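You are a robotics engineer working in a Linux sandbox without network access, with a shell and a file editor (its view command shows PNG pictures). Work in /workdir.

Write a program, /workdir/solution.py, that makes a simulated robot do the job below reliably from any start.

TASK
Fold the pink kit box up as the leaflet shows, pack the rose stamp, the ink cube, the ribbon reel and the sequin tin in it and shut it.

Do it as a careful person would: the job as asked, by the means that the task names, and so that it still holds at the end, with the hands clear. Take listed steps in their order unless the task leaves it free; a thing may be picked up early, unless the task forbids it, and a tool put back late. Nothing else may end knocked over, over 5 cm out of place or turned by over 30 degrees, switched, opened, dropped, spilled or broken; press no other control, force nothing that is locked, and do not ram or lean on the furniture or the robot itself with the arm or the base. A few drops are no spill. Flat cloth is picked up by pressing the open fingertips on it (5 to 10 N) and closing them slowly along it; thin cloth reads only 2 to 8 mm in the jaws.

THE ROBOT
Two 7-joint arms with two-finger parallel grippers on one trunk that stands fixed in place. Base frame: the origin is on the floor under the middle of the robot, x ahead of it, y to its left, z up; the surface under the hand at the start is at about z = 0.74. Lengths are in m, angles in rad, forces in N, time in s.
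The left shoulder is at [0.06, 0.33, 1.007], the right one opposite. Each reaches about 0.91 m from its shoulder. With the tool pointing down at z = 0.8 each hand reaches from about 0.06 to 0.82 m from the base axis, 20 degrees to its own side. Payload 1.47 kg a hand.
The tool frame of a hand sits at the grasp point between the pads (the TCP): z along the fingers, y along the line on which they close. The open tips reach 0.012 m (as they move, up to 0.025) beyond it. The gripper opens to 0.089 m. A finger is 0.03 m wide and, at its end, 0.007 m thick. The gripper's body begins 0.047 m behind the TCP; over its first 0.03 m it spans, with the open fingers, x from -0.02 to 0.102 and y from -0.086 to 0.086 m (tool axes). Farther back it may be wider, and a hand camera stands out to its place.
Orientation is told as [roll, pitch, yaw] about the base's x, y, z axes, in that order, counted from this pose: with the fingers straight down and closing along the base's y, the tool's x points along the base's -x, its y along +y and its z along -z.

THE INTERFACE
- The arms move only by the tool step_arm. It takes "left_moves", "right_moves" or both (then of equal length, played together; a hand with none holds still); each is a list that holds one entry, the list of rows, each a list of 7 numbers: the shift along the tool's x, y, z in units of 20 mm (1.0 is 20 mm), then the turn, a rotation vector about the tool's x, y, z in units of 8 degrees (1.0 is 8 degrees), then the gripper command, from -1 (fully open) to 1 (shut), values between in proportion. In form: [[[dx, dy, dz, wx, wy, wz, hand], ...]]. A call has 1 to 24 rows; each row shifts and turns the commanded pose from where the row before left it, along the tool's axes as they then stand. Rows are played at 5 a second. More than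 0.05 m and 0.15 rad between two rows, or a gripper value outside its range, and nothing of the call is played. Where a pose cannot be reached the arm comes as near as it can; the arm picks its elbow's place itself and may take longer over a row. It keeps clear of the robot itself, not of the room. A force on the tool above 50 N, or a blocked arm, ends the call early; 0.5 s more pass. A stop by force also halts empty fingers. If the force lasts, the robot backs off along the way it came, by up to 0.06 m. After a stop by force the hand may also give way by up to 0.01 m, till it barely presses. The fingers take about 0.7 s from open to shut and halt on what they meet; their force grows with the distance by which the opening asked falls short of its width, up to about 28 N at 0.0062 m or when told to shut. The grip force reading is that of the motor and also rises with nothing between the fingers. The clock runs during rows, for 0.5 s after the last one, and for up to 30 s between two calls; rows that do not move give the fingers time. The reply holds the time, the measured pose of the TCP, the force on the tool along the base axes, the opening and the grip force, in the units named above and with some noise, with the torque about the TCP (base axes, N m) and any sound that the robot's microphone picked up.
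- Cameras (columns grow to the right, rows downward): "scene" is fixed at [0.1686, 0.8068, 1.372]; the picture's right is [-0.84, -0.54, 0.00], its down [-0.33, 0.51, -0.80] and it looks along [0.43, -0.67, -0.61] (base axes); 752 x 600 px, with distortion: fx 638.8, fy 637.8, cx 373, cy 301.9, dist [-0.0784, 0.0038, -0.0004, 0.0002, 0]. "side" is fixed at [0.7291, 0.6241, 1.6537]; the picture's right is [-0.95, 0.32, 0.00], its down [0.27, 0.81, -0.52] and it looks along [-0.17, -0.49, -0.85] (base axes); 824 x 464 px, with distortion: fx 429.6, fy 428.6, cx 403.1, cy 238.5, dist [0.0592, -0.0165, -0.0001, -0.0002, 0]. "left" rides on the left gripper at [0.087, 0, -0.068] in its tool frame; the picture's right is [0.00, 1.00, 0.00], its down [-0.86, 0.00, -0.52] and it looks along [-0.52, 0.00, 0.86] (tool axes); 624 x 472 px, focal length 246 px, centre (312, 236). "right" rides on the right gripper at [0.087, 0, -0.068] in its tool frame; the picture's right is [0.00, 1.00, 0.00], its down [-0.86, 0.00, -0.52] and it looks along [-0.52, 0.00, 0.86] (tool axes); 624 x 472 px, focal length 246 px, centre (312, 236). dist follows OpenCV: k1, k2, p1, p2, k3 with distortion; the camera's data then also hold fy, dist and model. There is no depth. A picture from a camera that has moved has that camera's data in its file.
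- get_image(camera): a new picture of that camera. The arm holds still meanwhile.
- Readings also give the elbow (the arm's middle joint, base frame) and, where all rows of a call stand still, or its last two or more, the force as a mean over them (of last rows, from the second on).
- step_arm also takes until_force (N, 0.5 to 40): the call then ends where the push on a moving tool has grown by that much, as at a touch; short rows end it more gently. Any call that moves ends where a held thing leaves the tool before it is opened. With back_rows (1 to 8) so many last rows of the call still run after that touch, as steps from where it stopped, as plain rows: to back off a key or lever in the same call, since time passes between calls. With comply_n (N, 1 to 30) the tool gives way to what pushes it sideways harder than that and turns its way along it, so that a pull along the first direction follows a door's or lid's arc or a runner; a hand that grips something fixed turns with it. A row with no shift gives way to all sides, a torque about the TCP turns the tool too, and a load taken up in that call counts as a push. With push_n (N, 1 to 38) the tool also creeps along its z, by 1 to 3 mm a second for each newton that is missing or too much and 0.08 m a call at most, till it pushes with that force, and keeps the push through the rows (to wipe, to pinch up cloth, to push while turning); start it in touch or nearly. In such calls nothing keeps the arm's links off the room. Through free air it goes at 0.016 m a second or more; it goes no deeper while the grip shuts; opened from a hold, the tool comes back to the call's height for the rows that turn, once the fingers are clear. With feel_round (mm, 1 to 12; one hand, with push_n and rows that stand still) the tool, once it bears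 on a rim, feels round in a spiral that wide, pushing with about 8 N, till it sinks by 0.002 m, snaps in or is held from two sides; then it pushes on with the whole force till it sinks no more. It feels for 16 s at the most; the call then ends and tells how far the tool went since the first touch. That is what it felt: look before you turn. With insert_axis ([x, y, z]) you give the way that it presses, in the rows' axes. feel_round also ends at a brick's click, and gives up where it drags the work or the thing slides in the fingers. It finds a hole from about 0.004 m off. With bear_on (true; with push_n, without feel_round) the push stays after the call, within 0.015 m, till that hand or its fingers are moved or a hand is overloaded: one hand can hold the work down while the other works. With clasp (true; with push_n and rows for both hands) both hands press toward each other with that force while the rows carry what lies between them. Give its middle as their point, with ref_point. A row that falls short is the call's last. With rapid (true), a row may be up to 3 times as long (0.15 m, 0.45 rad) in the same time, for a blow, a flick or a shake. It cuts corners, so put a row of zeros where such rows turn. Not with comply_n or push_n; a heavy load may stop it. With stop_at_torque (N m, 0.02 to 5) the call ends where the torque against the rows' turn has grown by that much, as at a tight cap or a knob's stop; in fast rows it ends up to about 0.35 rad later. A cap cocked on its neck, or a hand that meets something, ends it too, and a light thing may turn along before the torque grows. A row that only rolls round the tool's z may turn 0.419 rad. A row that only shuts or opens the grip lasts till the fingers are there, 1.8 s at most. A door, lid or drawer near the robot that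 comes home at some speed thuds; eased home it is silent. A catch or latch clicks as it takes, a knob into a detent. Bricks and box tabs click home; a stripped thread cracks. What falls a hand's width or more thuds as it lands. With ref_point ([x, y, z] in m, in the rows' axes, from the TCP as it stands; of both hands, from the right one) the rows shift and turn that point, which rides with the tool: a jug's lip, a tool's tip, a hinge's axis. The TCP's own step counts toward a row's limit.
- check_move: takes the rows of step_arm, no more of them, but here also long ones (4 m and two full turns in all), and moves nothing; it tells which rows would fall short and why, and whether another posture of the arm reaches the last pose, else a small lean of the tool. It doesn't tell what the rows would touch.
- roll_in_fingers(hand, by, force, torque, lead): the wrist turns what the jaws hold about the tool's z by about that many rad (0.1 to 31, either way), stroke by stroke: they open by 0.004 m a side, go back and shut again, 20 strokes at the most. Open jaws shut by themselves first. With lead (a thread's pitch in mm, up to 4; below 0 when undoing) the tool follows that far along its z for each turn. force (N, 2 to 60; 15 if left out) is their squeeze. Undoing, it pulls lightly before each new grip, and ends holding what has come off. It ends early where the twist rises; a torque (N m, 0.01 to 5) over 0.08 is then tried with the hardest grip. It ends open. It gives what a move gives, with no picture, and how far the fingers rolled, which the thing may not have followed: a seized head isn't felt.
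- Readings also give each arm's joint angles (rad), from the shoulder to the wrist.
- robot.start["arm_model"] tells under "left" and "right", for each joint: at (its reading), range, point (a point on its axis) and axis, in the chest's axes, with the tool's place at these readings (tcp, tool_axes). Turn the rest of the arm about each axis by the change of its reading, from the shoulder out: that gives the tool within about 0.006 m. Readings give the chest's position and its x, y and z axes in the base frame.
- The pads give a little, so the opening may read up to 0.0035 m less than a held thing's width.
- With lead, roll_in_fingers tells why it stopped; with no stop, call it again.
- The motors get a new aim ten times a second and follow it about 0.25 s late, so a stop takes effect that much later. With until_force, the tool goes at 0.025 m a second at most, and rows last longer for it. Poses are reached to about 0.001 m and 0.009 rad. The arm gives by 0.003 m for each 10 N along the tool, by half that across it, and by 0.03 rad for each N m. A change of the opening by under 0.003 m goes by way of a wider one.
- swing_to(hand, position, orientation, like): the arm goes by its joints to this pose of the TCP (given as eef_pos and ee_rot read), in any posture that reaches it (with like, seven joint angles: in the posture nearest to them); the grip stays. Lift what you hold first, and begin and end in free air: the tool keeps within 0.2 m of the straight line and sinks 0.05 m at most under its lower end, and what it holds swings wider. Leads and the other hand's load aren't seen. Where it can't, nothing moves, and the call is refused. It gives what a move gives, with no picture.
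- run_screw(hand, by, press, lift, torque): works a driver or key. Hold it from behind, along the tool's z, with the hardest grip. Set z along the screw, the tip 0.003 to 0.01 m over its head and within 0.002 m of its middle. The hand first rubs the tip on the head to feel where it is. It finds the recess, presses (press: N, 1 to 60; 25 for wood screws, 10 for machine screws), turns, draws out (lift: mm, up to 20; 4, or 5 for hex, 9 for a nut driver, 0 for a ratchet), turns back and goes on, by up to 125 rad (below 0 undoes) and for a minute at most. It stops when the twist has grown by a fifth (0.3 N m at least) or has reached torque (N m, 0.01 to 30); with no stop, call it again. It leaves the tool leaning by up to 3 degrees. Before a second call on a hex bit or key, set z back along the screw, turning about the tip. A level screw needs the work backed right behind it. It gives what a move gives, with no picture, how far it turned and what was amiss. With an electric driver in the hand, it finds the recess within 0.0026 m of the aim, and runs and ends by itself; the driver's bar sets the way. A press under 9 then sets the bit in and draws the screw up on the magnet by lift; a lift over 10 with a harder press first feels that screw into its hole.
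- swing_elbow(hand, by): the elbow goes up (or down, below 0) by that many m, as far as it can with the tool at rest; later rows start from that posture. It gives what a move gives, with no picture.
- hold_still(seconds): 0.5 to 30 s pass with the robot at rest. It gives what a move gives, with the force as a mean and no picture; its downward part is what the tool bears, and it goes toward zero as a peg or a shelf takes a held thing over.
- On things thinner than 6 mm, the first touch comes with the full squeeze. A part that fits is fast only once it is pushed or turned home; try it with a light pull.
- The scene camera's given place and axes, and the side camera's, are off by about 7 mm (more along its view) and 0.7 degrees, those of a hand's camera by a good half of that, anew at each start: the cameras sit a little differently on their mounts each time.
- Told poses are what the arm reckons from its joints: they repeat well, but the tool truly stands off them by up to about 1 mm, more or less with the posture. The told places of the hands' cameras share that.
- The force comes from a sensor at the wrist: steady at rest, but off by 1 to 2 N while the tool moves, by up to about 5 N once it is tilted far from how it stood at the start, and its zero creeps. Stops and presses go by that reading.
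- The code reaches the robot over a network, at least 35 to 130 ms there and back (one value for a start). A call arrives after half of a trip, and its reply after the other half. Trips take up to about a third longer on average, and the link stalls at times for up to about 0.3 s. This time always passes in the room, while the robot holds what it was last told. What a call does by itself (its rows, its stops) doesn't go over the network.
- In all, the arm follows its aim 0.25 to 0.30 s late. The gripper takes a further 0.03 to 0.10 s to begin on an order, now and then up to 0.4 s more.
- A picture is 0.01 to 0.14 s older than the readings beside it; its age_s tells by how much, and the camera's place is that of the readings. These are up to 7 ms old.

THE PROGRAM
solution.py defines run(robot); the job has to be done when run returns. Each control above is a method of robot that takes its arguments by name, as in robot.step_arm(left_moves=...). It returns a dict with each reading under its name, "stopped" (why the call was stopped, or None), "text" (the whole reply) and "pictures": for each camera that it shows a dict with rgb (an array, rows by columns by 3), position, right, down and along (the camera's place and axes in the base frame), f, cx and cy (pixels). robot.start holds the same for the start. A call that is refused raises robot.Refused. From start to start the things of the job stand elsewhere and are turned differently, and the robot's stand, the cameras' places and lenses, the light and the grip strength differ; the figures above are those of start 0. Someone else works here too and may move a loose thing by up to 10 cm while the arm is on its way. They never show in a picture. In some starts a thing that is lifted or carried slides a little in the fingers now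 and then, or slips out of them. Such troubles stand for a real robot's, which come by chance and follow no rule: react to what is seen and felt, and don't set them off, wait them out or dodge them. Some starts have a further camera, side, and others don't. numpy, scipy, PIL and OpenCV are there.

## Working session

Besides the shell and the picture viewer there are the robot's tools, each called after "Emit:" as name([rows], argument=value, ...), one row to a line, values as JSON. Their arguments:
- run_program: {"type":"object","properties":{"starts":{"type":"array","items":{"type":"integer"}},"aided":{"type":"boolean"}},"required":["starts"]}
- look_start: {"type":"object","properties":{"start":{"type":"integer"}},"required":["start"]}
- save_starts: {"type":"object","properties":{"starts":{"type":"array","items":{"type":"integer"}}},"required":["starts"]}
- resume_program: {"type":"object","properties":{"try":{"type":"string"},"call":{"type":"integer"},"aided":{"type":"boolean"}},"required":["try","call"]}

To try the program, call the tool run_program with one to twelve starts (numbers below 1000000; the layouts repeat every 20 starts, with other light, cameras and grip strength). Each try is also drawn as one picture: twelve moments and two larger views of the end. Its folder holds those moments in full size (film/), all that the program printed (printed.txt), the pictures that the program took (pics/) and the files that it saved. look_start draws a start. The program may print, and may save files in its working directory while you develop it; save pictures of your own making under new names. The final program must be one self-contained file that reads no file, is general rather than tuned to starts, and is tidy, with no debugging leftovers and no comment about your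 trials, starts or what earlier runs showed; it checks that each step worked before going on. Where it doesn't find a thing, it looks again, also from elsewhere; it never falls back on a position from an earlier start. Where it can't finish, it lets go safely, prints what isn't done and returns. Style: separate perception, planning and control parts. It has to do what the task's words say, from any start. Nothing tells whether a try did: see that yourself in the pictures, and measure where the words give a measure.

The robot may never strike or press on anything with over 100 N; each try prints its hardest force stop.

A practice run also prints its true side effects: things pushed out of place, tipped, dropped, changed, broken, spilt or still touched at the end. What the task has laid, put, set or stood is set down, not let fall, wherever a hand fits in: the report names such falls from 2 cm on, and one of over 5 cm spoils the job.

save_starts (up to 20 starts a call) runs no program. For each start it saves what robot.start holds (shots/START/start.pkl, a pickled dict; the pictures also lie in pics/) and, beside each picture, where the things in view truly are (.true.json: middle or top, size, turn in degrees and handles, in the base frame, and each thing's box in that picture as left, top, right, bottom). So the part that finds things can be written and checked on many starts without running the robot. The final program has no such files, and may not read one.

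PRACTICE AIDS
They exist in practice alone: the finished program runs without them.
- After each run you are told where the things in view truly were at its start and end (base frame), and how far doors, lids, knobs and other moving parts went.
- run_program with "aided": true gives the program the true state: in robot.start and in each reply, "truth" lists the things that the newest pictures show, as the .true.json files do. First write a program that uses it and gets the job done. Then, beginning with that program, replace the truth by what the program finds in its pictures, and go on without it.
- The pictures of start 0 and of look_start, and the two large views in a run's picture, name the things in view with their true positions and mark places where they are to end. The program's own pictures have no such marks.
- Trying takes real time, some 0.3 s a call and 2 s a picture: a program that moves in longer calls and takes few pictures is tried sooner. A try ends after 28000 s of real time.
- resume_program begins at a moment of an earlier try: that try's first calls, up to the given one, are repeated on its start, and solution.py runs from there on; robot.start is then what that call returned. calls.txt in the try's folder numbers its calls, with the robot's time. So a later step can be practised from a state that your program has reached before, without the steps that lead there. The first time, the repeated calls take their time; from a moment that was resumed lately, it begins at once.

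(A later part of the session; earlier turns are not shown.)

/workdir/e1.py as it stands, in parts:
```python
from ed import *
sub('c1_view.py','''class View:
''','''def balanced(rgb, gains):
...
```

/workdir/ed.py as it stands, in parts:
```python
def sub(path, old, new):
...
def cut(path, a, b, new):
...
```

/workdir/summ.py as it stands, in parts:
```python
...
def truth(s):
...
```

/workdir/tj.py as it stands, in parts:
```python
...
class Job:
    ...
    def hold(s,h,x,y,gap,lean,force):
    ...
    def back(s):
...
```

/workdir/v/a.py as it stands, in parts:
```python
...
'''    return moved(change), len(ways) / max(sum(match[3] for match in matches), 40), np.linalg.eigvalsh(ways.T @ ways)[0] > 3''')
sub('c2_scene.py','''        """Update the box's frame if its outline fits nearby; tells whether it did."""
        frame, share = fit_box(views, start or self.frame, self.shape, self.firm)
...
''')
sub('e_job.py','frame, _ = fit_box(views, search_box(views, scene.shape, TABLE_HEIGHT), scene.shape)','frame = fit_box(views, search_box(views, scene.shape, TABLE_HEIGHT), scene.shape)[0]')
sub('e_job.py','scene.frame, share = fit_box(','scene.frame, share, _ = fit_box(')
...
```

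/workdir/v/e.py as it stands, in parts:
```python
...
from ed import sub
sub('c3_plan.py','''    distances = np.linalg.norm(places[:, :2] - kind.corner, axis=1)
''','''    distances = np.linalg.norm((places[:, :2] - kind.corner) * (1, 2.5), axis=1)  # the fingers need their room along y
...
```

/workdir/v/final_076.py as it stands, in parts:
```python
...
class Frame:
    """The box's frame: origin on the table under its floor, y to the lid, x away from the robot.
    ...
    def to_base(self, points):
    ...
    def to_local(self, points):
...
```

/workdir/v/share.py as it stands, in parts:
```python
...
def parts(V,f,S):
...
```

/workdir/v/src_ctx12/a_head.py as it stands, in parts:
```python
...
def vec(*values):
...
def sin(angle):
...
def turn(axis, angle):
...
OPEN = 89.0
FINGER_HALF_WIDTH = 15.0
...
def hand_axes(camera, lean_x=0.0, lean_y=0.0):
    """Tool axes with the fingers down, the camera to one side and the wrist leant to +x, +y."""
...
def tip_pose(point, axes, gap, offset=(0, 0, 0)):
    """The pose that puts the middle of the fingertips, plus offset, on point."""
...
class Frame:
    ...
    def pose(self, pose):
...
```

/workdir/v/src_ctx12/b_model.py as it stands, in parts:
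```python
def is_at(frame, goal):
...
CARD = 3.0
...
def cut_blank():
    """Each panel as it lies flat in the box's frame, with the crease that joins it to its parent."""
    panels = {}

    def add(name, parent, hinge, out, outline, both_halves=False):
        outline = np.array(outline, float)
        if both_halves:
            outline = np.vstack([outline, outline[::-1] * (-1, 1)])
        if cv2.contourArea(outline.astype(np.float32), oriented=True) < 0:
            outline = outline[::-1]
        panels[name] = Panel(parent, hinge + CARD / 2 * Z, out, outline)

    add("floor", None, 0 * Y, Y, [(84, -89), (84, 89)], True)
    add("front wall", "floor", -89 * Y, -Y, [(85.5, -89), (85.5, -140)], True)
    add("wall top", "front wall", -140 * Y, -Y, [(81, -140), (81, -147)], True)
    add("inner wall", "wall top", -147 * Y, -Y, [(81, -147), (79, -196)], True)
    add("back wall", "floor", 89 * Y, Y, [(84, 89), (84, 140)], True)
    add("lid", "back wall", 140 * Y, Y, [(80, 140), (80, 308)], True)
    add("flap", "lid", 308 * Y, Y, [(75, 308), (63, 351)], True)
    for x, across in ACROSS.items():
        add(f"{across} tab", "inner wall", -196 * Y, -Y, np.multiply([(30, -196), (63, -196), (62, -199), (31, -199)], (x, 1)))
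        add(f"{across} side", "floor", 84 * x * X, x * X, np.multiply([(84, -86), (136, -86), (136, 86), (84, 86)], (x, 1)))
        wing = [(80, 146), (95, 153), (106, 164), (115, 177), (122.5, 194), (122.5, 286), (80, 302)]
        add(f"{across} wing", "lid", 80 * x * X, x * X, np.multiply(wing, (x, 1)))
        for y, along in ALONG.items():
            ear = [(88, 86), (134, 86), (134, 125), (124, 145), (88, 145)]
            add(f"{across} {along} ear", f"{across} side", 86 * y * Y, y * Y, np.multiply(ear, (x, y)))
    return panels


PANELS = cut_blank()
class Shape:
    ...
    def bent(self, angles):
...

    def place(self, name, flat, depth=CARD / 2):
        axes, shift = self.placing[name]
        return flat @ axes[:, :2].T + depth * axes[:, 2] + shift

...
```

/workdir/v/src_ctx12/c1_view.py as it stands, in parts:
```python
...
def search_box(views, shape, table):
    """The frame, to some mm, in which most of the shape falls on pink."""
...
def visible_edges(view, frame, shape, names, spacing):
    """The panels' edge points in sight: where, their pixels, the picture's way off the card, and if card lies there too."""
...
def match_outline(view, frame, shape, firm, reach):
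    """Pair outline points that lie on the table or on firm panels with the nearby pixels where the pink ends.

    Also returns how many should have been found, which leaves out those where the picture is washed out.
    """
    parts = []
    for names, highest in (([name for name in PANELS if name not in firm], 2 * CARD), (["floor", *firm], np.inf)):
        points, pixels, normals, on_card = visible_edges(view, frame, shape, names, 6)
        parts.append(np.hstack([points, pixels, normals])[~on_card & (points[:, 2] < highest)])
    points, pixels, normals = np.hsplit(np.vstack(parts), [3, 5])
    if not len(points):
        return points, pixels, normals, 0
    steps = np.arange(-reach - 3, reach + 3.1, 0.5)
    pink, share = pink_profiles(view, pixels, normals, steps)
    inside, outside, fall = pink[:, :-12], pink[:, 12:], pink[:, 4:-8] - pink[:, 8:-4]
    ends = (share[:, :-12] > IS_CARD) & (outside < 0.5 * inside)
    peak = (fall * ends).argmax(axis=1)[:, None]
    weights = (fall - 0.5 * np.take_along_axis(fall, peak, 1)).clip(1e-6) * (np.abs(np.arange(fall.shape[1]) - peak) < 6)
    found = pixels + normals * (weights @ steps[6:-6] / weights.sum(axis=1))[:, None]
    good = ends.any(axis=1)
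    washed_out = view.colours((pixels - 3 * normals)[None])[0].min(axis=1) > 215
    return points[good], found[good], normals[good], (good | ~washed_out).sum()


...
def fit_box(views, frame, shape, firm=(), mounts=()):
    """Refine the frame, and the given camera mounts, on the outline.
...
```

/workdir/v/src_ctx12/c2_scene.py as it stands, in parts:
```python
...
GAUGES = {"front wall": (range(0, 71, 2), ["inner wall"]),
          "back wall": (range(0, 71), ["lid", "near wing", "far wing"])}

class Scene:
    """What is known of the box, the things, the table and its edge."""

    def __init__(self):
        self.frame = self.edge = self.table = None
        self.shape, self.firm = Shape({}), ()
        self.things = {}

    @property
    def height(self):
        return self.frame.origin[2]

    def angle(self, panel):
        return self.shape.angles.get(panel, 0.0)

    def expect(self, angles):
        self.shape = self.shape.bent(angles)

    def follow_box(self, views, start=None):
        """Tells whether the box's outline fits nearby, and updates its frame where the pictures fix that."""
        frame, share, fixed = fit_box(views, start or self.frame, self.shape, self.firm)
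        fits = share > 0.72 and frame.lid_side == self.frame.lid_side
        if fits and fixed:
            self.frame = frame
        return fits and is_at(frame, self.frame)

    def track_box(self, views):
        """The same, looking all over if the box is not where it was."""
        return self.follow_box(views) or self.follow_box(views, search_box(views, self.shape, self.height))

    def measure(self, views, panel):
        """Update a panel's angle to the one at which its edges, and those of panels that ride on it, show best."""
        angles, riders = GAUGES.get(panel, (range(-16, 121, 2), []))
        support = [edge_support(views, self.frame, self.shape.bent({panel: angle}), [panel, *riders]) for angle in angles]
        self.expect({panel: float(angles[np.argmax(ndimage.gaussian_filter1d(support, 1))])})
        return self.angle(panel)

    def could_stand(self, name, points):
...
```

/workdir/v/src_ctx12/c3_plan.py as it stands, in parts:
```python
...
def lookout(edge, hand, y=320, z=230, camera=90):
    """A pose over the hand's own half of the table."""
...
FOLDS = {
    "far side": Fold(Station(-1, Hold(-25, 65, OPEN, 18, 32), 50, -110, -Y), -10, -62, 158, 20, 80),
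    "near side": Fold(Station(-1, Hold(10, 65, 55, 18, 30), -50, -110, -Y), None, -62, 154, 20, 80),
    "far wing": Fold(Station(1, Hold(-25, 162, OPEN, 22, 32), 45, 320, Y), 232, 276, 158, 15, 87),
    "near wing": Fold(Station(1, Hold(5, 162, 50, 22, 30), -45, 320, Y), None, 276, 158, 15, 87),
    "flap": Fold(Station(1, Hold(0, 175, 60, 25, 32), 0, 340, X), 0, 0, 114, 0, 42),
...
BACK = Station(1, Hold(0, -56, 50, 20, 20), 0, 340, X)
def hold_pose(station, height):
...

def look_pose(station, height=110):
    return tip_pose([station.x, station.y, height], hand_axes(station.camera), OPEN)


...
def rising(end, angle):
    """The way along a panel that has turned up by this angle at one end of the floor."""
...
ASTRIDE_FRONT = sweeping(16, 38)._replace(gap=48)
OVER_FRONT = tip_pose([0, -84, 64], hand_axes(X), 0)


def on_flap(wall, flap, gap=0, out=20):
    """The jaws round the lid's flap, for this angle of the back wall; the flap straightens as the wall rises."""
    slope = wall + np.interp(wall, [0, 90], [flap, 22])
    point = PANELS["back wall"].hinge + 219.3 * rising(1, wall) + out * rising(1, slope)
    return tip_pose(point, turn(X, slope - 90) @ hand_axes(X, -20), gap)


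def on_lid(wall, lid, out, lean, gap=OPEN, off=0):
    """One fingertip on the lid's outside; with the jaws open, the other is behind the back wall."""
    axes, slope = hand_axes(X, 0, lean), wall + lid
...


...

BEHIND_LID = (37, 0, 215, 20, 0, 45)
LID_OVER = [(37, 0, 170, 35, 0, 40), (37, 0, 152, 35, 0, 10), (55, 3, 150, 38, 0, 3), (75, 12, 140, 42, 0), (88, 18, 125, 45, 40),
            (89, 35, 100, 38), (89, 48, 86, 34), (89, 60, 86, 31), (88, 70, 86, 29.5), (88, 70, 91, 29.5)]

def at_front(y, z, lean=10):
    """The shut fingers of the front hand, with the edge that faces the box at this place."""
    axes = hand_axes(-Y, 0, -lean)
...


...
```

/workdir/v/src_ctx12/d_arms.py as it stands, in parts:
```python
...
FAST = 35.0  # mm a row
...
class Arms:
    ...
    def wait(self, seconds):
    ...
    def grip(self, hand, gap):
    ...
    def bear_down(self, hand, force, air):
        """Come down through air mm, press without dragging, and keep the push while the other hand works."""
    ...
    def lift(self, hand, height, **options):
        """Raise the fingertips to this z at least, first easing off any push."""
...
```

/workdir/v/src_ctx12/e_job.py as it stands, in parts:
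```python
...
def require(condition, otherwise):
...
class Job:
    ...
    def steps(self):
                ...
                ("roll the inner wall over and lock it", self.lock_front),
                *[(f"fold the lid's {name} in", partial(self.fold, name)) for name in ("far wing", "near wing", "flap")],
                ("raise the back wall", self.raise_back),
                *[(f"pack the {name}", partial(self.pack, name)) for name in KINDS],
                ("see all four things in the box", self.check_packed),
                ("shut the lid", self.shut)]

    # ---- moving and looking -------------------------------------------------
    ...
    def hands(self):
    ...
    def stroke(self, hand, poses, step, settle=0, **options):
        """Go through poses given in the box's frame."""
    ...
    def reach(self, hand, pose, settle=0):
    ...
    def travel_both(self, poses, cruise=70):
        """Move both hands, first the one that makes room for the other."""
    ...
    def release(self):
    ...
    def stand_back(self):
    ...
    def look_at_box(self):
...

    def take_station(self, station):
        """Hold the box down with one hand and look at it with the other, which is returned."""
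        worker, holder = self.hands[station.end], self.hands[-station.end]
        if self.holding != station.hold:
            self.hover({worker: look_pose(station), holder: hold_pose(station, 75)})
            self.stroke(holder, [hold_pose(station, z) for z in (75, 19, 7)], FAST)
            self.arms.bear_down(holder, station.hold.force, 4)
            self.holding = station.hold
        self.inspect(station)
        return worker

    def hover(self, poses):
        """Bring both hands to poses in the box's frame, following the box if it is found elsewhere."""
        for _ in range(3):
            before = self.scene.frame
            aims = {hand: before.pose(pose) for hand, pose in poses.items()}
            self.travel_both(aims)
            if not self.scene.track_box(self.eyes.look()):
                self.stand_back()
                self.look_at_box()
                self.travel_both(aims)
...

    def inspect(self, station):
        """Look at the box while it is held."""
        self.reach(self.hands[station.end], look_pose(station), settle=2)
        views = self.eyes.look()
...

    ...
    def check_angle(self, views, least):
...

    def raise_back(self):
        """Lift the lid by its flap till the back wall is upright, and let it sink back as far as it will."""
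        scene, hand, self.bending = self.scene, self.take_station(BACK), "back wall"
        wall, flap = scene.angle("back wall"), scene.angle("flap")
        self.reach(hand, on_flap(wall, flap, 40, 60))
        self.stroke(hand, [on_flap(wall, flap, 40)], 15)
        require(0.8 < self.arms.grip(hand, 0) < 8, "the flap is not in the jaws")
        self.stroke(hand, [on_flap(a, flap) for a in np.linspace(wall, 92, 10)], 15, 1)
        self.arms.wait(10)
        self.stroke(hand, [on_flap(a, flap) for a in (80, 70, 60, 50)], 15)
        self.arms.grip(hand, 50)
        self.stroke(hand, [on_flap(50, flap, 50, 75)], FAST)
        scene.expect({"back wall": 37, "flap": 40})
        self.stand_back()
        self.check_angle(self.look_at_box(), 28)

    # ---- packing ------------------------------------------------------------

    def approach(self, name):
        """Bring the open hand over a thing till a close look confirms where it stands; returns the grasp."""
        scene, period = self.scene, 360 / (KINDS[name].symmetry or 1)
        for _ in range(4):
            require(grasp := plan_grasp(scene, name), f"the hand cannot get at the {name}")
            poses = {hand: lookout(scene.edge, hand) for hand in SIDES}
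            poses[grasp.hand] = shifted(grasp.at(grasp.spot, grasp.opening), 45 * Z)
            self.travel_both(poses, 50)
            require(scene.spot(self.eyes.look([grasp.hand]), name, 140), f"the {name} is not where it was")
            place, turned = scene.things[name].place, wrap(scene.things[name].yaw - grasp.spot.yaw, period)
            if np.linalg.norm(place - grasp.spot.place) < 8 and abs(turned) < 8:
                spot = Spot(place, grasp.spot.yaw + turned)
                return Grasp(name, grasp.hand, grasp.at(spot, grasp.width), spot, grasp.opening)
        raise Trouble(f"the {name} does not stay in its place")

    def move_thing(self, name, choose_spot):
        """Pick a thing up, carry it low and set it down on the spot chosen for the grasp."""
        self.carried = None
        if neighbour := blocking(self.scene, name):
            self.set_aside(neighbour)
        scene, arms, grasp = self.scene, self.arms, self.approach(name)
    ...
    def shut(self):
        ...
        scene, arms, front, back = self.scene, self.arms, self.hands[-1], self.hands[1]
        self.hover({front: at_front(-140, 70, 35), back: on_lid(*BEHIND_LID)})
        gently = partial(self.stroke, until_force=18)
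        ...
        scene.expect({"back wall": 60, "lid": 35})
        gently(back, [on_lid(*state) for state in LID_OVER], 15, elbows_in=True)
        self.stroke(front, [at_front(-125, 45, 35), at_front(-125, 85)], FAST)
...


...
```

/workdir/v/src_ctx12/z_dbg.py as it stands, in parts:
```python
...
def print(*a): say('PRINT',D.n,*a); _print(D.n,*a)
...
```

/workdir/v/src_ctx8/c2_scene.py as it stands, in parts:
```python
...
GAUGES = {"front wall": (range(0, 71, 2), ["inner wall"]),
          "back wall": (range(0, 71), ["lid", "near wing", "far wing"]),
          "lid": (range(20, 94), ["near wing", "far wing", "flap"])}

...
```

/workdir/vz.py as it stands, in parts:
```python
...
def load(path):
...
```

```bash
cd /workdir && cat > v/over.py <<'E'
import pickle,glob,sys
sys.path.insert(0,'/workdir')
exec(open('/workdir/v/final_076.py').read())
for f in sorted(glob.glob('/workdir/runs/0[67]*/log.pkl')):
    m=pickle.load(open(f,'rb'))[1]
    if 10 in m and 2 in m:
        o=[]
        for i in (2,10,13):
            if i in m:
                fr=Frame(*m[i]['frame']); e=Frame(*m[i]['table']['frame'])
                o.append(f"{e.to_local(fr.to_base([-122.5,286,0]))[0]:.0f}")
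        fr=Frame(*m[10]['frame'])
        print(f.split('/')[-2],o,fr.lid_side,fr.to_base([-122.5,286,0]).round(), f'edge {e.origin[0]:.0f} {e.yaw:.1f}')
E
./py v/over.py; grep -h -A2 "raise_back/grip" runs/071*/log.txt runs/064*/log.txt | grep -E "LID=[0-9]+ FL=(4|5)" | cut -c1-120; cat ed.py; cat py; cat P.py
```

```text
063_start100 ['-32', '-30', '-24'] 1 [367. 271. 741.] edge 397 -0.0
063_start105 ['-33', '-30', '-25'] 1 [269. 203. 740.] edge 299 -0.0
063_start106 ['-34', '-34', '-31'] 1 [313. 201. 740.] edge 347 -0.0
063_start107 ['-31', '-34', '-28'] 1 [415. 202. 740.] edge 449 -0.0
063_start111 ['-35', '-31', '-24'] 1 [268. 203. 740.] edge 299 -0.0
063_start112 ['-31', '-29', '-23'] 1 [418. 203. 740.] edge 447 -0.0
063_start115 ['-30', '-27', '-23'] 1 [320. 272. 740.] edge 347 -0.0
063_start116 ['-32', '-29', '-26'] 1 [318. 223. 740.] edge 347 -0.0
063_start118 ['-34', '-32', '-27'] 1 [417. 272. 741.] edge 449 -0.0
063_start119 ['-35', '-31', '-26'] 1 [316. 206. 740.] edge 347 -0.0
065_start102 ['-35', '-34', '-32'] 1 [263. 202. 740.] edge 297 0.0
065_start105 ['-32', '-31', '-28'] 1 [268. 202. 740.] edge 299 -0.0
065_start107 ['-32', '-28', '-24'] 1 [421. 203. 740.] edge 449 -0.0
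065_start111 ['-35', '-35', '-30'] 1 [264. 201. 740.] edge 299 0.0
065_start112 ['-32', '-31', '-25'] 1 [416. 203. 740.] edge 447 -0.0
065_start119 ['-34', '-33', '-30'] 1 [314. 202. 740.] edge 347 -0.0
065_start123 ['-31', '-29', '-24'] 1 [370. 203. 740.] edge 399 0.0
065_start129 ['-29', '-19', '-15'] 1 [378. 278. 739.] edge 397 -0.0
065_start130 ['-33', '-30', '-27'] 1 [369. 202. 740.] edge 399 0.0
065_start133 ['-30', '-30', '-25'] 1 [317. 205. 740.] edge 347 -0.0
067_start215 ['-31', '-28', '-25'] 1 [319. 272. 740.] edge 347 -0.0
067_start217 ['-32', '-32', '-29'] -1 [ 317. -273.  740.] edge 349 -0.0
071_start102 ['-34', '-34', '-28'] 1 [263. 201. 740.] edge 297 0.0
071_start129 ['-20', '-18', '-12'] 1 [379. 281. 740.] edge 397 0.0
071_start200 ['-21', '-19', '-9'] 1 [380. 284. 740.] edge 399 -0.0
071_start204 ['-32', '-29', '-25'] 1 [270. 274. 740.] edge 299 -0.0
071_start214 ['-34', '-30', '-24'] 1 [367. 272. 739.] edge 397 -0.0
071_start215 ['-29', '-28', '-29'] 1 [319. 273. 740.] edge 347 0.0
071_start217 ['-34', '-33', '-27'] -1 [ 316. -272.  741.] edge 349 -0.0
071_start218 ['-34', '-32', '-28'] 1 [417. 272. 740.] edge 449 -0.0
 359 raise_back l -0.4,309.7,71.1 g2.7/20 F0.4,-0.4,-0.5  LID=7 FL=51
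 406 raise_back l -0.6,309.1,69.0 g3.2/25 F-0.6,-2.8,0.4 b503,-6,-1 LID=6 FL=51
 402 raise_back l -0.3,309.4,69.4 g2.9/25 F-1.0,-0.9,-0.6  LID=6 FL=50
 532 raise_back l -0.8,309.5,71.1 g2.7/17 F0.5,0.9,-1.1  LID=6 FL=50
 501 raise_back l 0.3,310.7,69.8 g3.0/25 F-2.6,-0.0,-0.8  LID=6 FL=50
 499 raise_back l -0.8,310.0,70.3 g3.2/25 F0.4,-0.4,-1.1  LID=6 FL=51
 372 raise_back r -0.3,310.0,69.7 g3.3/25 F-0.6,1.4,-0.1 b446,11,180 LID=7 FL=51
 406 raise_back l -0.2,310.3,69.9 g2.9/25 F0.6,1.1,-0.2  LID=7 FL=49
def sub(path, old, new):
    path='/workdir/src/'+path; s=open(path).read(); assert s.count(old)==1,(path,old[:60],s.count(old)); open(path,'w').write(s.replace(old,new))
def cut(path, a, b, new):
    "replace from the start of a up to (not including) b"
    path='/workdir/src/'+path; s=open(path).read(); assert s.count(a)==1,(path,a,s.count(a)); i=s.index(a); j=s.index(b,i+1) if b else len(s); open(path,'w').write(s[:i]+new+s[j:])
#!/bin/bash
cd /workdir; PYTHONPATH=$PYTHONPATH:/workdir exec python3 "$@"
# dev: load the perception parts
import glob,pickle,json,time,sys
src=''.join(open(f'/workdir/src/{n}').read() for n in sorted(__import__('os').listdir('/workdir/src')) if n[0] in 'abc' or n.startswith(('d_','e_')))
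exec(compile(src,'src','exec'))
from vz import load,tile
from summ import truth
np.set_printoptions(precision=2,suppress=True,linewidth=200)
def start_views(s,cams=('left','right')):
    st=pickle.load(open(f'/workdir/shots/{s}/start.pkl','rb'))
    class R: start=st
    A=Arms(R); hands={h:A.pose(h) for h in SIDES}
    return [View(c,st['pictures'][c],white_balance(st['pictures'][c]),np.zeros(6),hands) for c in cams if c in st['pictures']]
def survey_views(run):
    log,z=pickle.load(open(f'/workdir/runs/{run}/views.pkl','rb'))
    gains={}; mounts={}; V=[]
    for c,p,h in log:
        gains.setdefault(c,white_balance(p)); mounts.setdefault(c,np.zeros(6))
        V.append(View(c,p,gains[c],mounts[c],{k:Pose(*v) for k,v in h.items()}))
    f=search_box(V[:2],Shape({}),z)
    f,q=fit_box(V[2:10],f,Shape({})); f,q=fit_box(V[2:10],f,Shape({}),mounts=[mounts[h] for h in SIDES])
    return V,f,q
def u8(c): return np.ascontiguousarray(np.clip(c,0,255).astype(np.uint8)[:,:,::-1])
class Run:
    def __init__(s,pre):
        s.dir=sorted(glob.glob(f'/workdir/runs/{pre}*'))[0]; s.log,s.marks=pickle.load(open(s.dir+'/log.pkl','rb'))
        calls=[int(l.split()[0]) for l in open(s.dir+'/calls.txt') if 'get_image' in l]
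        pics=sorted(glob.glob(s.dir+'/pics/*.png'),key=lambda p:int(p.split('/')[-1].split('_')[0]))
        s.pic=dict(zip(calls[::-1],pics[::-1]))
    def views(s,r): return [View(c,load(s.pic[n]),g,m,{k:Pose(*v) for k,v in h.items()}) for c,n,g,m,h in r['views']]
    def scene(s,r):
        S=Scene(); S.frame=Frame(*r['frame']); S.shape=Shape(r['angles']); S.firm=r['firm']; S.things={k:Spot(*v) for k,v in r['things'].items()}
        t=[m['table'] for m in s.marks.values() if m['table']]
        if t: S.table=Table.__new__(Table); S.table.__dict__.update(t[0]); S.edge=Frame(*t[0]['frame'])
        return S
    def at(s,n,kind=None,arg=None): return [r for r in s.log if r['n']==n and kind in(None,r['kind']) and (arg is None or r['args'][0]==arg)][0]grep: runs/064*/log.txt: No such file or directory
```

```bash
cd /workdir && cat > v/e13.py <<'E'
from ed import *
sub('b_model.py','add("floor", None, 0 * Y, Y, [(84, -89), (84, 89)], True)','add("floor", None, 89 * Y, -Y, [(84, -89), (84, 89)], True)')
sub('b_model.py','add("back wall", "floor", 89 * Y','add("back wall", None, 89 * Y')
sub('b_model.py','''    """Each panel as it lies flat in the box's frame, with the crease that joins it to its parent."""''',
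'''    """Each panel as it lies flat in the box's frame, with the crease that joins it to its parent.

    The box can rock on the crease between floor and back wall, so the angles of both count from the table.
    """''')
sub('c1_view.py','''    for names, highest in (([name for name in PANELS if name not in firm], 2 * CARD), (["floor", *firm], np.inf)):
        points, pixels, normals, on_card = visible_edges(view, frame, shape, names, 6)
        parts.append(np.hstack([points, pixels, normals])[~on_card & (points[:, 2] < highest)])
''','''    for names, highest in (([name for name in PANELS if name not in firm], 2 * CARD), (firm, np.inf)):
        if names:
            points, pixels, normals, on_card = visible_edges(view, frame, shape, names, 6)
            parts.append(np.hstack([points, pixels, normals])[~on_card & (points[:, 2] < highest)])
''')
sub('c2_scene.py','self.shape, self.firm)\n        fits','self.shape, () if self.angle("floor") else self.firm)\n        fits')
sub('c2_scene.py','''          "back wall": (range(0, 71), ["lid", "near wing", "far wing"])}''','''          "back wall": (range(0, 71), ["lid", "near wing", "far wing"]),
          "floor": (range(0, 71), ["near side", "far side", "front wall", "wall top"])}''')
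sub('c3_plan.py','def on_flap(','''def under_wing(overhang, angle, out=186):
    """The outer fingertip under the near wing's end, for this angle of the lid; it starts beside the table."""
    axes, gap = hand_axes(X, 0, 40), 45
    across = np.interp(angle, [4, 12], [overhang / 2 - FINGER_HALF_WIDTH, 10])
    point = vec(WING_CORNER[0] + across, 89, -2) + out * rising(1, angle)
    return tip_pose(point, axes, gap, -axes[:, 1] * gap / 2)


def on_flap(''')
sub('c3_plan.py','OVER_FRONT = tip_pose([0, -84, 64], hand_axes(X), 0)\n','OVER_FRONT = tip_pose([0, -84, 64], hand_axes(X), 0)\nWING_CORNER = vec(-122.5, 286, 0)\n')
sub('e_job.py','''                *[(f"fold the lid's {name} in", partial(self.fold, name)) for name in ("far wing", "near wing", "flap")],
                ("raise the back wall", self.raise_back),
''','''                ("raise the back wall", self.raise_back),
                ("rock the box onto its lid", self.rock_onto_lid),
                *[(f"fold the lid's {name} in", partial(self.fold, name)) for name in ("far wing", "near wing", "flap")],
                ("rock the box back onto its floor", self.rock_onto_floor),
''')
cut('e_job.py','    def raise_back(self):','    # ---- packing','''    def raise_back(self):
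        """Lift the lid by its overhanging wing till the back wall is upright, and let it sink back as far as it will."""
        scene, hand, self.bending = self.scene, self.take_station(BACK), "back wall"
        wall, under = scene.angle("back wall"), partial(under_wing, -scene.edge.to_local(scene.frame.to_base(WING_CORNER))[0])
        self.reach(hand, under(wall, 222), settle=2)
        self.stroke(hand, [under(a) for a in (wall, wall + 4, wall + 12)], 5)
        self.stroke(hand, [under(a) for a in np.linspace(wall + 20, 97, 9)], 15, 1)
        self.arms.wait(5)
        self.stroke(hand, [under(a) for a in np.linspace(87, 27, 7)] + [under(27, 240)], 15)
        scene.expect({"back wall": 35})
        self.stand_back()
        self.check_angle(self.look_at_box(), 25)

    def rock_onto_lid(self):
        """Press the lid down on the table, where its wings and flap can be creased; the tray tips up meanwhile."""
        scene, hand, station = self.scene, self.hands[-1], FOLDS["flap"].station
        self.reach(hand, hold_pose(station, 95))
        self.stroke(hand, [hold_pose(station, 4)], 8, 3)
        scene.expect({"floor": scene.angle("back wall"), "back wall": 0})
        self.bending = "floor"
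        self.stand_back()
        self.check_angle(self.look_at_box(), 20)

    def rock_onto_floor(self):
        scene, hand, self.bending = self.scene, self.hands[1], "back wall"
        self.release()
        wall, flap = scene.angle("floor"), scene.angle("flap")
        self.travel_both({self.hands[-1]: lookout(scene.edge, self.hands[-1]), hand: scene.frame.pose(on_flap(0, flap, 40, 60))})
        self.stroke(hand, [on_flap(0, flap, 40)], 15)
        require(0.8 < self.arms.grip(hand, 0) < 8, "the flap is not in the jaws")
        self.stroke(hand, [on_flap(a, flap) for a in np.linspace(0, wall + 4, 6)], 10, 2)
        self.arms.grip(hand, 50)
        self.stroke(hand, [on_flap(wall + 4, flap, 50, 75)], FAST)
        scene.expect({"floor": 0, "back wall": wall})
        self.stand_back()
        self.check_angle(self.look_at_box(), 25)

''')
E
./py v/e13.py && ./py mk.py from=071_start102:10,071_start200:10,071_start217:10 tries=1 last=16
```

```text
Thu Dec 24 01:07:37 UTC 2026
071_start102 resume at call 265
071_start200 resume at call 307
071_start217 resume at call 269
1848 lines
```

Emit:
resume_program(try="071_start102", call=265, aided=true)

```text
start 102: the program ran to its end; ended at 646 s after 86 calls; force stops 0; side effects: none; picture: runs/077_start102/film.png
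truly, at the start (base frame, m): pink kit box middle [0.489, -0.114, 0.741], turned -11.0 degrees; rose stamp middle [0.367, -0.418, 0.751], turned -129.0 degrees; pink kit box inside top [0.489, -0.113, 0.743], turned -11.0 degrees; ink cube middle [0.622, 0.267, 0.75], turned -94.0 degrees; ribbon reel middle [0.7, -0.311, 0.75], turned 133.0 degrees; sequin tin middle [0.45, 0.303, 0.751], turned 160.0 degrees; pink kit box left lid wing middle [0.433, 0.128, 0.741], turned to 0.0 degrees (shut 90.0, open 0.0); pink kit box left back ear middle [0.402, 0.018, 0.741], turned to 0.0 degrees (shut 90.0, open 0.0); pink kit box left front ear middle [0.36, -0.207, 0.741], turned to -0.0 degrees (shut 90.0, open 0.0); pink kit box front wall middle [0.468, -0.227, 0.741], turned to -0.0 degrees (shut 90.0, open 0.0); pink kit box wall top middle [0.462, -0.256, 0.741], turned to -0.0 degrees (shut 90.0, open 0.0); pink kit box inner wall middle [0.457, -0.284, 0.741], turned to -0.0 degrees (shut 90.0, open 0.0); pink kit box lid middle [0.53, 0.106, 0.741], turned to 0.0 degrees (shut 90.0, open 0.0); pink kit box left side middle [0.381, -0.094, 0.741], turned to 0.0 degrees (shut 90.0, open 0.0); pink kit box back wall middle [0.51, -0.002, 0.741], turned to -0.0 degrees (shut 90.0, open 0.0); pink kit box lid flap middle [0.55, 0.209, 0.741], turned to 0.0 degrees (shut 90.0, open 0.0)
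truly, at the end (base frame, m): pink kit box middle [0.395, -0.08, 0.741], turned 2.0 degrees; rose stamp middle [0.367, -0.418, 0.751], turned -129.0 degrees; pink kit box inside top [0.395, -0.079, 0.743], turned 2.0 degrees; ink cube middle [0.622, 0.267, 0.75], turned -94.0 degrees; ribbon reel middle [0.7, -0.311, 0.75], turned 133.0 degrees; sequin tin middle [0.45, 0.345, 0.751], turned 160.0 degrees; pink kit box lid flap middle [0.384, 0.226, 0.843], turned to -0.0 degrees (shut 90.0, open 0.0); pink kit box wall top middle [0.398, -0.166, 0.793], turned to 87.8 degrees (shut 90.0, open 0.0); pink kit box right lid wing middle [0.466, 0.128, 0.819], turned to 93.0 degrees (shut 90.0, open 0.0); pink kit box front wall middle [0.398, -0.17, 0.767], turned to 89.4 degrees (shut 90.0, open 0.0); pink kit box lid middle [0.387, 0.13, 0.8], turned to -2.5 degrees (shut 90.0, open 0.0); pink kit box inner wall middle [0.398, -0.163, 0.768], turned to 91.4 degrees (shut 90.0, open 0.0); pink kit box left front ear middle [0.343, -0.168, 0.767], turned to 89.6 degrees (shut 90.0, open 0.0); pink kit box right front ear middle [0.453, -0.164, 0.767], turned to 89.6 degrees (shut 90.0, open 0.0); pink kit box left lid wing middle [0.288, 0.13, 0.801], turned to 0.6 degrees (shut 90.0, open 0.0); pink kit box left side middle [0.311, -0.084, 0.767], turned to 89.2 degrees (shut 90.0, open 0.0)
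truly, parts that move: pink kit box left lid wing turns from 90 (shut) to 0 (open) degrees: 0 at the start, -0.3 to 0.6 on the way, 0.6 at the end; pink kit box left back ear turns from 90 (shut) to 0 (open) degrees: 0 at the start, -27.9 to 160.5 on the way, 84 at the end; pink kit box left front ear turns from 90 (shut) to 0 (open) degrees: -0 at the start, -27.9 to 160.1 on the way, 89.6 at the end; pink kit box front wall turns from 90 (shut) to 0 (open) degrees: -0 at the start, -0.1 to 90.7 on the way, 89.4 at the end; pink kit box wall top turns from 90 (shut) to 0 (open) degrees: -0 at the start, -0.9 to 93.7 on the way, 87.8 at the end; pink kit box inner wall turns from 90 (shut) to 0 (open) degrees: -0 at the start, -0 to 99.6 on the way, 91.4 at the end; pink kit box lid turns from 90 (shut) to 0 (open) degrees: 0 at the start, -2.5 to 12.2 on the way, -2.5 at the end; pink kit box left side turns from 90 (shut) to 0 (open) degrees: 0 at the start, 0 to 146.6 on the way, 89.2 at the end
351 Could not fold the lid's near wing in: the box is not in sight
351 GAVE UP fold the lid's near wing in
```

```bash
cd /workdir && cat runs/077_start102/log.txt | cut -c1-150; cat v/seq.py
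```

```text
STEP 10 raise the back wall call 265 t 0
 266 release/lift l 2.5,40.2,31.7 g59.7/0 F0.8,-1.1,3.6 b394,-80,1 IW=91 WT=88 FW=89 LS=89 RS=89 LFE=90 RFE=90 LBE=85 RBE=84
  [266] stopped in row 8 (left hand): the held thing left the tool; the commanded pose is now the measured one
 267 release/lift l -2.7,43.2,96.4 g60.0/0 F-0.5,-0.5,-0.6  
 268 travel_both/travel l -3.2,111.3,99.6 g72.0/0 F-0.0,-0.4,-0.4  
 269 travel_both/travel l -1.1,254.4,105.5 g87.3/0 F-0.0,-0.5,-0.3  
 270 travel_both/travel l 0.6,340.4,110.0 g87.3/0 F-0.0,-0.5,-0.1  
 271 travel_both/travel r -1.8,-59.3,72.9 g32.1/0 F0.1,-0.4,0.0  
 272 travel_both/travel r -0.6,-44.1,79.3 g50.1/0 F0.2,-0.0,-0.2  
FIT 274 393.3,-79.6,1.3 q0.99 err -0.7,0.4,0.3 
 275 raise_back/take_station r -0.1,-44.4,10.6 g50.1/0 F0.2,-0.2,-0.1  
 276 take_station/bear_down r -0.9,-44.4,7.7 g51.6/6 F-2.0,0.4,19.6  
 277 take_station/bear_down r -1.0,-44.3,7.6 g51.9/6 F-0.3,-0.3,19.2  
 278 reach/travel l -0.1,340.1,109.9 g87.3/0 F-0.0,-0.4,-0.2  
FIT 280 392.2,-79.6,1.1 q0.99 err -1.8,0.4,0.1 
 281 reach/travel l -110.4,297.1,70.5 g44.7/0 F-0.7,-0.4,-0.6  
 282 reach/travel l -121.1,293.8,13.4 g44.7/0 F-0.6,-0.5,-0.6  
 283 raise_back l -112.9,254.6,51.6 g45.3/0 F-1.4,0.2,-1.2 b394,-81,1 LID=8
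 284 raise_back l -112.9,243.2,85.9 g45.3/0 F-1.3,0.4,-1.4  LID=12
 285 raise_back l -113.0,49.3,196.6 g45.3/0 F-1.0,0.3,-0.4  LID=10
 287 raise_back l -113.1,59.8,198.0 g45.3/0 F-1.0,0.0,-0.3  LID=7
 288 raise_back l -112.7,286.4,122.1 g44.7/0 F-0.4,-0.5,-0.9  
 289 release/lift r 3.2,-43.1,23.2 g49.2/0 F0.1,0.4,3.3  
  [289] stopped in row 6 (right hand): the held thing left the tool; the commanded pose is now the measured one
 290 release/lift r -1.1,-44.0,95.3 g49.2/0 F-0.1,-0.4,-0.3  LID=-0
 291 travel_both/travel r 0.1,-177.5,185.5 g88.8/0 F0.2,0.1,-0.2  
 292 travel_both/travel r 0.2,-240.6,229.8 g88.8/0 F-0.1,0.4,-0.1  BW=37
 293 travel_both/travel l -112.4,285.9,121.6 g44.7/0 F-0.7,-0.5,-0.7  
 294 travel_both/travel l -74.0,321.1,162.5 g63.6/0 F-0.6,-0.7,-0.5  
 295 travel_both/travel l -23.2,371.3,200.0 g88.8/0 F-0.1,-0.4,0.0  
 296 travel_both/travel l 12.8,399.3,230.3 g88.8/0 F-0.2,-0.5,-0.2  
FIT 298 393.2,-78.4,1.4 q0.99 err -0.8,2.6,0.4 
MEASURE 298 back wall 42.0 true 37.4
STEP 11 rock the box onto its lid call 298 t 538
 299 reach/travel r -2.4,-241.7,229.7 g88.8/0 F-0.4,0.0,0.0  
 300 reach/travel r -1.6,-86.2,185.1 g60.0/0 F0.1,0.2,-0.2  
 301 reach/travel r -0.3,59.9,140.7 g60.0/0 F-0.1,0.0,0.0  
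 302 reach/travel r 0.8,187.7,102.9 g60.0/0 F0.0,0.3,-0.1  
 303 rock_onto_lid r 1.5,188.4,11.2 g60.0/0 F0.2,-0.0,-0.1 b394,-68,1 tilt30 BW=31
 304 travel_both/travel r 0.5,126.1,117.7 g81.9/0 F-0.2,0.2,-0.3  
 305 travel_both/travel r -0.2,-76.0,159.0 g88.8/0 F-0.6,0.1,-0.1  
 306 travel_both/travel r -1.7,-222.5,220.5 g88.8/0 F0.1,0.3,0.1  
 307 travel_both/travel r -1.3,-240.5,230.1 g88.8/0 F-0.1,0.3,-0.1  
 308 travel_both/travel l 14.1,397.9,230.4 g88.8/0 F-0.1,-0.5,-0.2  
FIT 310 392.7,-80.3,1.3 q0.98 err -1.3,-12.3,0.3 
MEASURE 310 floor 30.0 true None
STEP 12 fold the lid's far wing in call 310 t 562
 311 travel_both/travel l 45.1,319.2,110.4 g88.8/0 F-0.2,-0.6,-0.1  
 312 travel_both/travel r -2.1,-198.9,216.8 g88.8/0 F-0.0,-0.4,0.0  
 313 travel_both/travel r -8.6,-84.3,176.4 g88.8/0 F0.2,0.2,-0.2  
 314 travel_both/travel r -14.6,27.6,135.8 g88.8/0 F-0.2,-0.2,-0.4  
 315 travel_both/travel r -22.2,157.5,87.7 g88.8/0 F0.6,-0.5,-0.3  
 316 travel_both/travel r -23.7,176.4,81.7 g88.8/0 F0.2,-0.0,-0.1  
FIT 318 393.2,-79.8,1.3 q0.99 err -0.8,-11.8,0.3 
 319 fold/take_station r -23.1,175.7,13.1 g88.8/0 F0.0,0.4,-0.2  
 320 take_station/bear_down r -24.3,176.3,8.2 g89.0/1 F1.2,4.0,16.6 b394,-67,1 tilt31 
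 321 take_station/bear_down r -24.0,176.2,8.0 g89.0/1 F-4.2,-5.3,33.1  
 322 take_station/bear_down r -24.3,176.3,7.9 g89.0/1 F-0.4,2.2,31.8  
 323 reach/travel l 45.0,319.6,110.8 g88.8/0 F-0.1,-0.3,-0.2  
FIT 325 393.5,-79.8,1.4 q1.00 err -0.5,-12.8,0.4 
 326 reach/travel l 86.0,231.7,9.4 g88.8/0 F-0.0,-0.4,-0.1  
 327 get_under/touch l 86.1,231.3,2.9 g88.8/0 F-0.5,-1.1,1.9  
 328 fold/get_under l 78.1,232.8,3.8 g88.8/1 F9.1,-1.1,-0.6  RW=2
 329 fold/get_under l 65.7,234.0,30.2 g89.0/0 F10.6,1.7,2.0 b394,-67,2 tilt31 RW=41
 330 fold/get_under l 84.5,276.8,3.1 g88.8/0 F0.1,-0.4,0.9  RW=16
 331 fold/get_under l 66.1,276.1,19.2 g88.8/0 F4.9,-0.2,-2.1  RW=40
 332 fold l 27.6,275.8,16.8 g44.7/1 F0.7,-0.3,4.5  RW=154
 334 fold l 45.8,276.6,54.4 g44.4/0 F-0.0,-0.3,-0.1 b395,-67,2 tilt31 RW=93
 335 reach/travel l 44.4,320.8,109.8 g88.8/0 F0.2,-0.2,0.2  
FIT 337 394.1,-79.4,1.9 q0.99 err -0.9,-12.4,-0.1 
MEASURE 337 far wing 92.0 true 93.0
STEP 13 fold the lid's near wing in call 337 t 621
 338 release/lift r -22.6,175.6,92.1 g88.8/0 F0.3,0.3,-0.1 b395,-69,2 tilt29 
 339 travel_both/travel r 4.8,174.6,80.3 g50.4/0 F-0.2,0.0,-0.2 b395,-80,2 tilt1 BW=27 LID=-2
 340 travel_both/travel l -44.9,320.6,109.8 g88.8/0 F-0.1,-0.4,0.0  
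FIT 342 375.8,-64.6,4.5 q0.07* err -19.2,15.4,2.5 
FIT 342 381.3,157.9,12.0 q0.24* err -13.7,237.9,10.0 
 343 travel_both/travel r 4.5,153.2,86.8 g59.1/0 F0.1,0.3,-0.2  
 344 travel_both/travel r 0.4,-92.7,174.8 g88.8/0 F-0.1,0.4,0.1  
 345 travel_both/travel r -2.1,-203.8,215.3 g88.8/0 F-0.5,0.1,-0.2  
 346 travel_both/travel r -2.6,-240.7,229.4 g88.8/0 F0.2,-0.1,0.2  
 347 travel_both/travel r -2.6,-240.7,229.4 g88.8/0 F0.2,0.1,0.2  
 348 SWING right -24.2,-330.1,1292.9 off -0.3,0.0,-0.4
 349 travel_both/travel l 16.9,400.0,228.9 g88.8/0 F-0.1,-0.5,0.1 b395,-80,2 
FIT 351 382.0,-89.7,-2.5 q0.38* err -13.0,-9.7,-4.5 
FIT 351 408.6,181.8,2.5 q0.57 err 13.6,261.8,0.5 
PRINT 351 Could not fold the lid's near wing in: the box is not in sight
PRINT 351 GAVE UP fold the lid's near wing in
import sys,glob,json,numpy as np
d=glob.glob(f'/workdir/runs/{sys.argv[1]}*')[0]; a,b=map(int,sys.argv[2:4])
L=[l.split() for l in open(d+'/calls.txt')]
pics=sorted(glob.glob(d+'/pics/*.png'),key=lambda p:int(p.split('/')[-1].split('_')[0]))
P=dict(zip([l[0] for l in L if l[3]=='get_image'][::-1],pics[::-1]))
o=[]
for l in L:
    if a<=int(l[0])<=b:
        if l[3]=='get_image':
            j=json.load(open(P[l[0]][:-3]+'json')); o.append(f"\n{l[0]}@{l[1]} {P[l[0]].split('/')[-1]} {np.round(1000*np.array(j['position']))}")
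        else: o.append({'step_arm':'.','swing_to':f' S{l[0]} ','hold_still':f' H{l[0]} '}[l[3]])
print(''.join(o))
```

View /workdir/runs/077_start102/film.png

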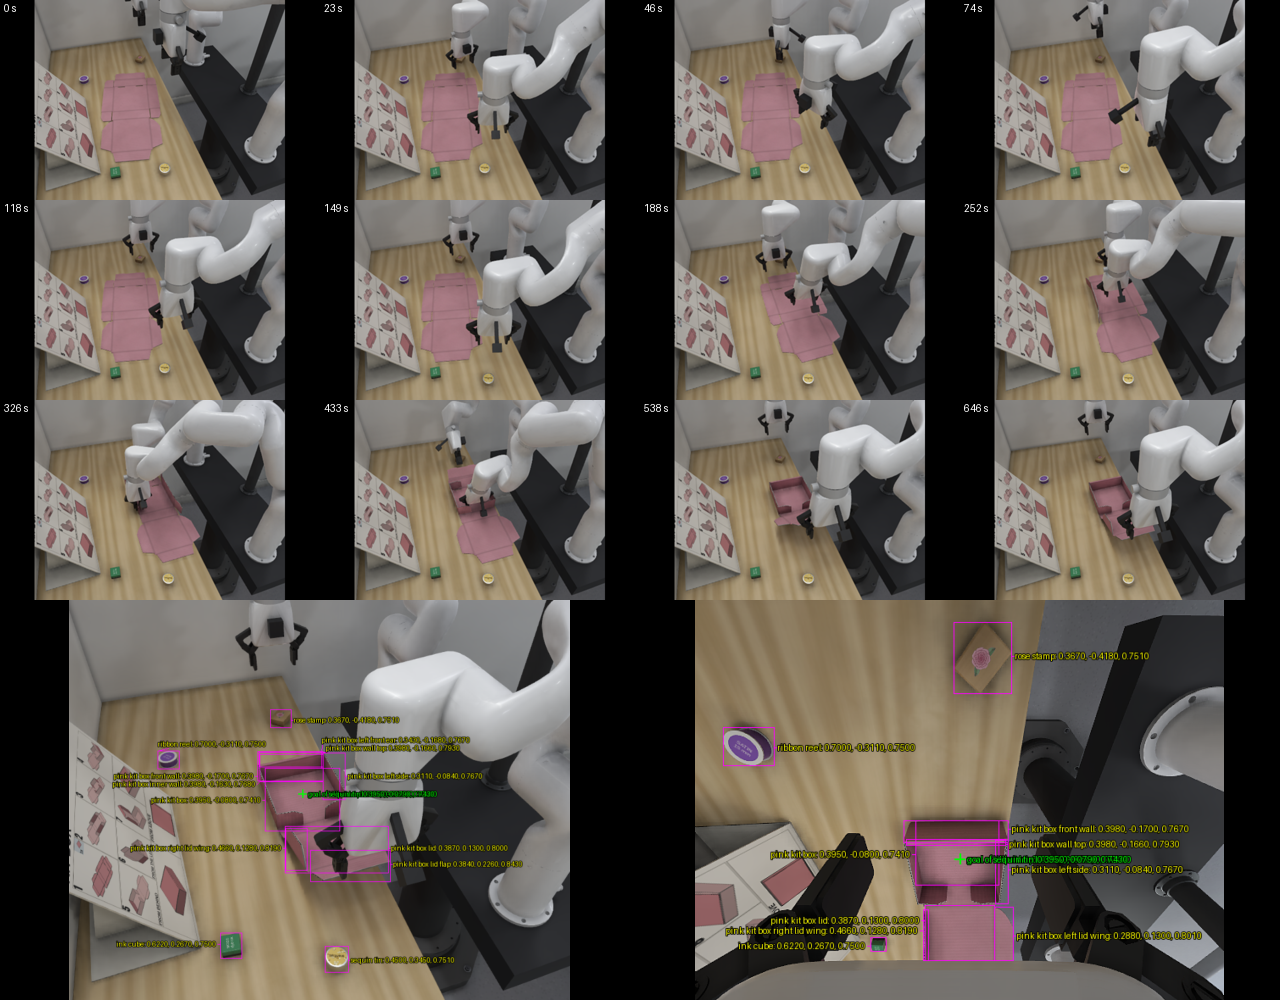

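```bash
cd /workdir && cat > v/e13.py <<'E'
from ed import *
sub('c2_scene.py','''          "back wall": (range(0, 71), ["lid", "near wing", "far wing"]),
          "floor": (range(0, 71), ["near side", "far side", "front wall", "wall top"])}''','''          "back wall": (range(0, 71), ["lid", "near wing", "far wing", "flap"])}''')
cut('c2_scene.py','    def follow_box(','    def measure(','''    def follow_box(self, views, start=None):
        """Tells whether the box's outline fits nearby, and updates its frame where the pictures fix that."""
        frame, share, fixed = fit_box(views, start or self.frame, self.shape, () if self.tipped else self.firm)
        fits = share > 0.72 and frame.lid_side == self.frame.lid_side
        if fits and fixed:
            self.frame = frame
        return fits and is_at(frame, self.frame)

    def track_box(self, views):
        """The same, looking all over if the box is not where it was; a tipped box may have rocked back."""
        shapes = [self.shape] + [self.shape.resting_on("floor")] * self.tipped
        for all_over, shape in product((False, True), shapes):
            self.shape = shape
            if self.follow_box(views, all_over and search_box(views, shape, self.height)):
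                return True
        self.shape = shapes[0]
        return False

''')
sub('c2_scene.py','''    def angle(self, panel):''','''    @property
    def tipped(self):
        return bool(self.angle("floor"))

    def angle(self, panel):''')
sub('b_model.py','''    def place(self, name, flat''','''    def resting_on(self, panel):
        """The box rocked so that this panel, its floor or its back wall, lies on the table."""
        rockers = ("floor", "back wall")
        return self.bent({**dict.fromkeys(rockers, sum(self.angles.get(name, 0.0) for name in rockers)), panel: 0.0})

    def place(self, name, flat''')
sub('c3_plan.py','''def look_pose(station, height=110):
    return tip_pose([station.x, station.y, height], hand_axes(station.camera), OPEN)''','''def look_pose(station, wall):
    """Where the working hand looks from, above the lid at this angle of the back wall."""
    return tip_pose([station.x, station.y, 110 + 200 * sin(wall)], hand_axes(station.camera), OPEN)''')
cut('c3_plan.py','def on_flap(','def on_lid(','''def on_flap(wall, flap, gap=0, out=20):
    """The jaws round the lid's flap, for these angles of the back wall and the flap."""
    point = PANELS["back wall"].hinge + 219.3 * rising(1, wall) + out * rising(1, wall + flap)
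    return tip_pose(point, turn(X, wall + flap - 90) @ hand_axes(X), gap)


''')
sub('e_job.py','''                ("rock the box onto its lid", self.rock_onto_lid),
''','')
sub('e_job.py','self.rock_onto_floor)','self.rock_back)')
cut('e_job.py','    def take_station(','    def hover(','''    def take_station(self, station):
        """Hold the box down with one hand and look at it with the other, which is returned.

        A hold on the lid rocks the box onto that; the fingers then stay low between holds, or it would rock back.
        """
        scene, worker, holder = self.scene, self.hands[station.end], self.hands[-station.end]
        if self.holding != station.hold:
            if self.holding and scene.tipped:
                self.arms.lift(holder, scene.height + 14)
            else:
                self.hover({worker: look_pose(station, scene.angle("back wall")), holder: hold_pose(station, 75)})
                scene.shape = scene.shape.resting_on("back wall" if station.hold.y > PANELS["lid"].hinge[1] else "floor")
                self.stroke(holder, [hold_pose(station, 75)], FAST)
            self.stroke(holder, [hold_pose(station, 7)], 10, 2)
            self.arms.bear_down(holder, station.hold.force, 4)
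            self.holding = station.hold
        self.inspect(station)
        return worker

''')
sub('e_job.py','look_pose(station), settle=2)','look_pose(station, self.scene.angle("back wall")), settle=2)')
cut('e_job.py','    def raise_back(self):','    # ---- packing','''    def raise_back(self):
        """Lift the lid by its overhanging wing till the back wall is upright, and let it sink back as far as it will."""
        scene, hand, self.bending = self.scene, self.take_station(BACK), "back wall"
        wall, under = scene.angle("back wall"), partial(under_wing, -scene.edge.to_local(scene.frame.to_base(WING_CORNER))[0])
        self.reach(hand, under(wall, 222), settle=2)
        scene.expect({"back wall": 37})
        self.stroke(hand, [under(a) for a in (wall, wall + 4, wall + 12)], 5)
        self.stroke(hand, [under(a) for a in np.linspace(wall + 20, 97, 9)], 15, 1)
        self.arms.wait(5)
        self.stroke(hand, [under(a) for a in np.linspace(87, 27, 7)] + [under(27, 240)], 15)
        self.stand_back()
        self.check_angle(self.look_at_box(), 28)

    def rock_back(self):
        """Lift the lid by its flap till the box stands on its floor again."""
        scene, holder = self.scene, self.hands[-1]
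        if scene.tipped:
            hand, wall, flap = self.take_station(FOLDS["flap"].station), scene.angle("floor"), scene.angle("flap")
            self.reach(hand, on_flap(0, flap, 40, 60))
            self.stroke(hand, [on_flap(0, flap, 40)], 15)
            require(0.8 < self.arms.grip(hand, 0) < 8, "the flap is not in the jaws")
            self.travel_both({holder: lookout(scene.edge, holder)})
            self.stroke(hand, [on_flap(a, flap) for a in np.linspace(0, wall, 6)], 10, 2)
            self.arms.grip(hand, 50)
            self.stroke(hand, [on_flap(wall, flap, 50, 75)], FAST)
            scene.shape = scene.shape.resting_on("floor")
        self.stand_back()
        scene.measure(self.look_at_box(), "back wall")

''')
cut('c3_plan.py','BEHIND_LID = ','def at_front(','''def lid_over(wall):
    """From behind the lid, with the back wall at this angle, up and over till the lid stands ajar."""
    return [on_lid(*state) for state in [
        (wall, 0, 215, 20, 0, 45), (wall, 0, 170, 35, 0, 40), (wall, 0, 152, 35, 0, 10), (55, 3, 150, 38, 0, 3), (75, 12, 140, 42, 0),
        (88, 18, 125, 45, 40), (89, 35, 100, 38), (89, 48, 86, 34), (89, 60, 86, 31), (88, 70, 86, 29.5), (88, 70, 91, 29.5)]]


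''')
sub('e_job.py','''        self.hover({front: at_front(-140, 70, 35), back: on_lid(*BEHIND_LID)})''','''        behind, *over = lid_over(scene.angle("back wall"))
        self.hover({front: at_front(-140, 70, 35), back: behind})''')
sub('e_job.py','gently(back, [on_lid(*state) for state in LID_OVER], 15','gently(back, over, 15')
E
./py v/e13.py; grep -n "look_pose" src/*; ./py mk.py from=071_start102:10,071_start200:10,071_start217:10 tries=1
```

```text
src/c3_plan.py:276:def look_pose(station, wall):
src/e_job.py:206:                self.hover({worker: look_pose(station, scene.angle("back wall")), holder: hold_pose(station, 75)})
src/e_job.py:231:        self.reach(self.hands[station.end], look_pose(station, self.scene.angle("back wall")), settle=2)
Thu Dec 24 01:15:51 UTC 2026
071_start102 resume at call 265
071_start200 resume at call 307
071_start217 resume at call 269
1864 lines
```

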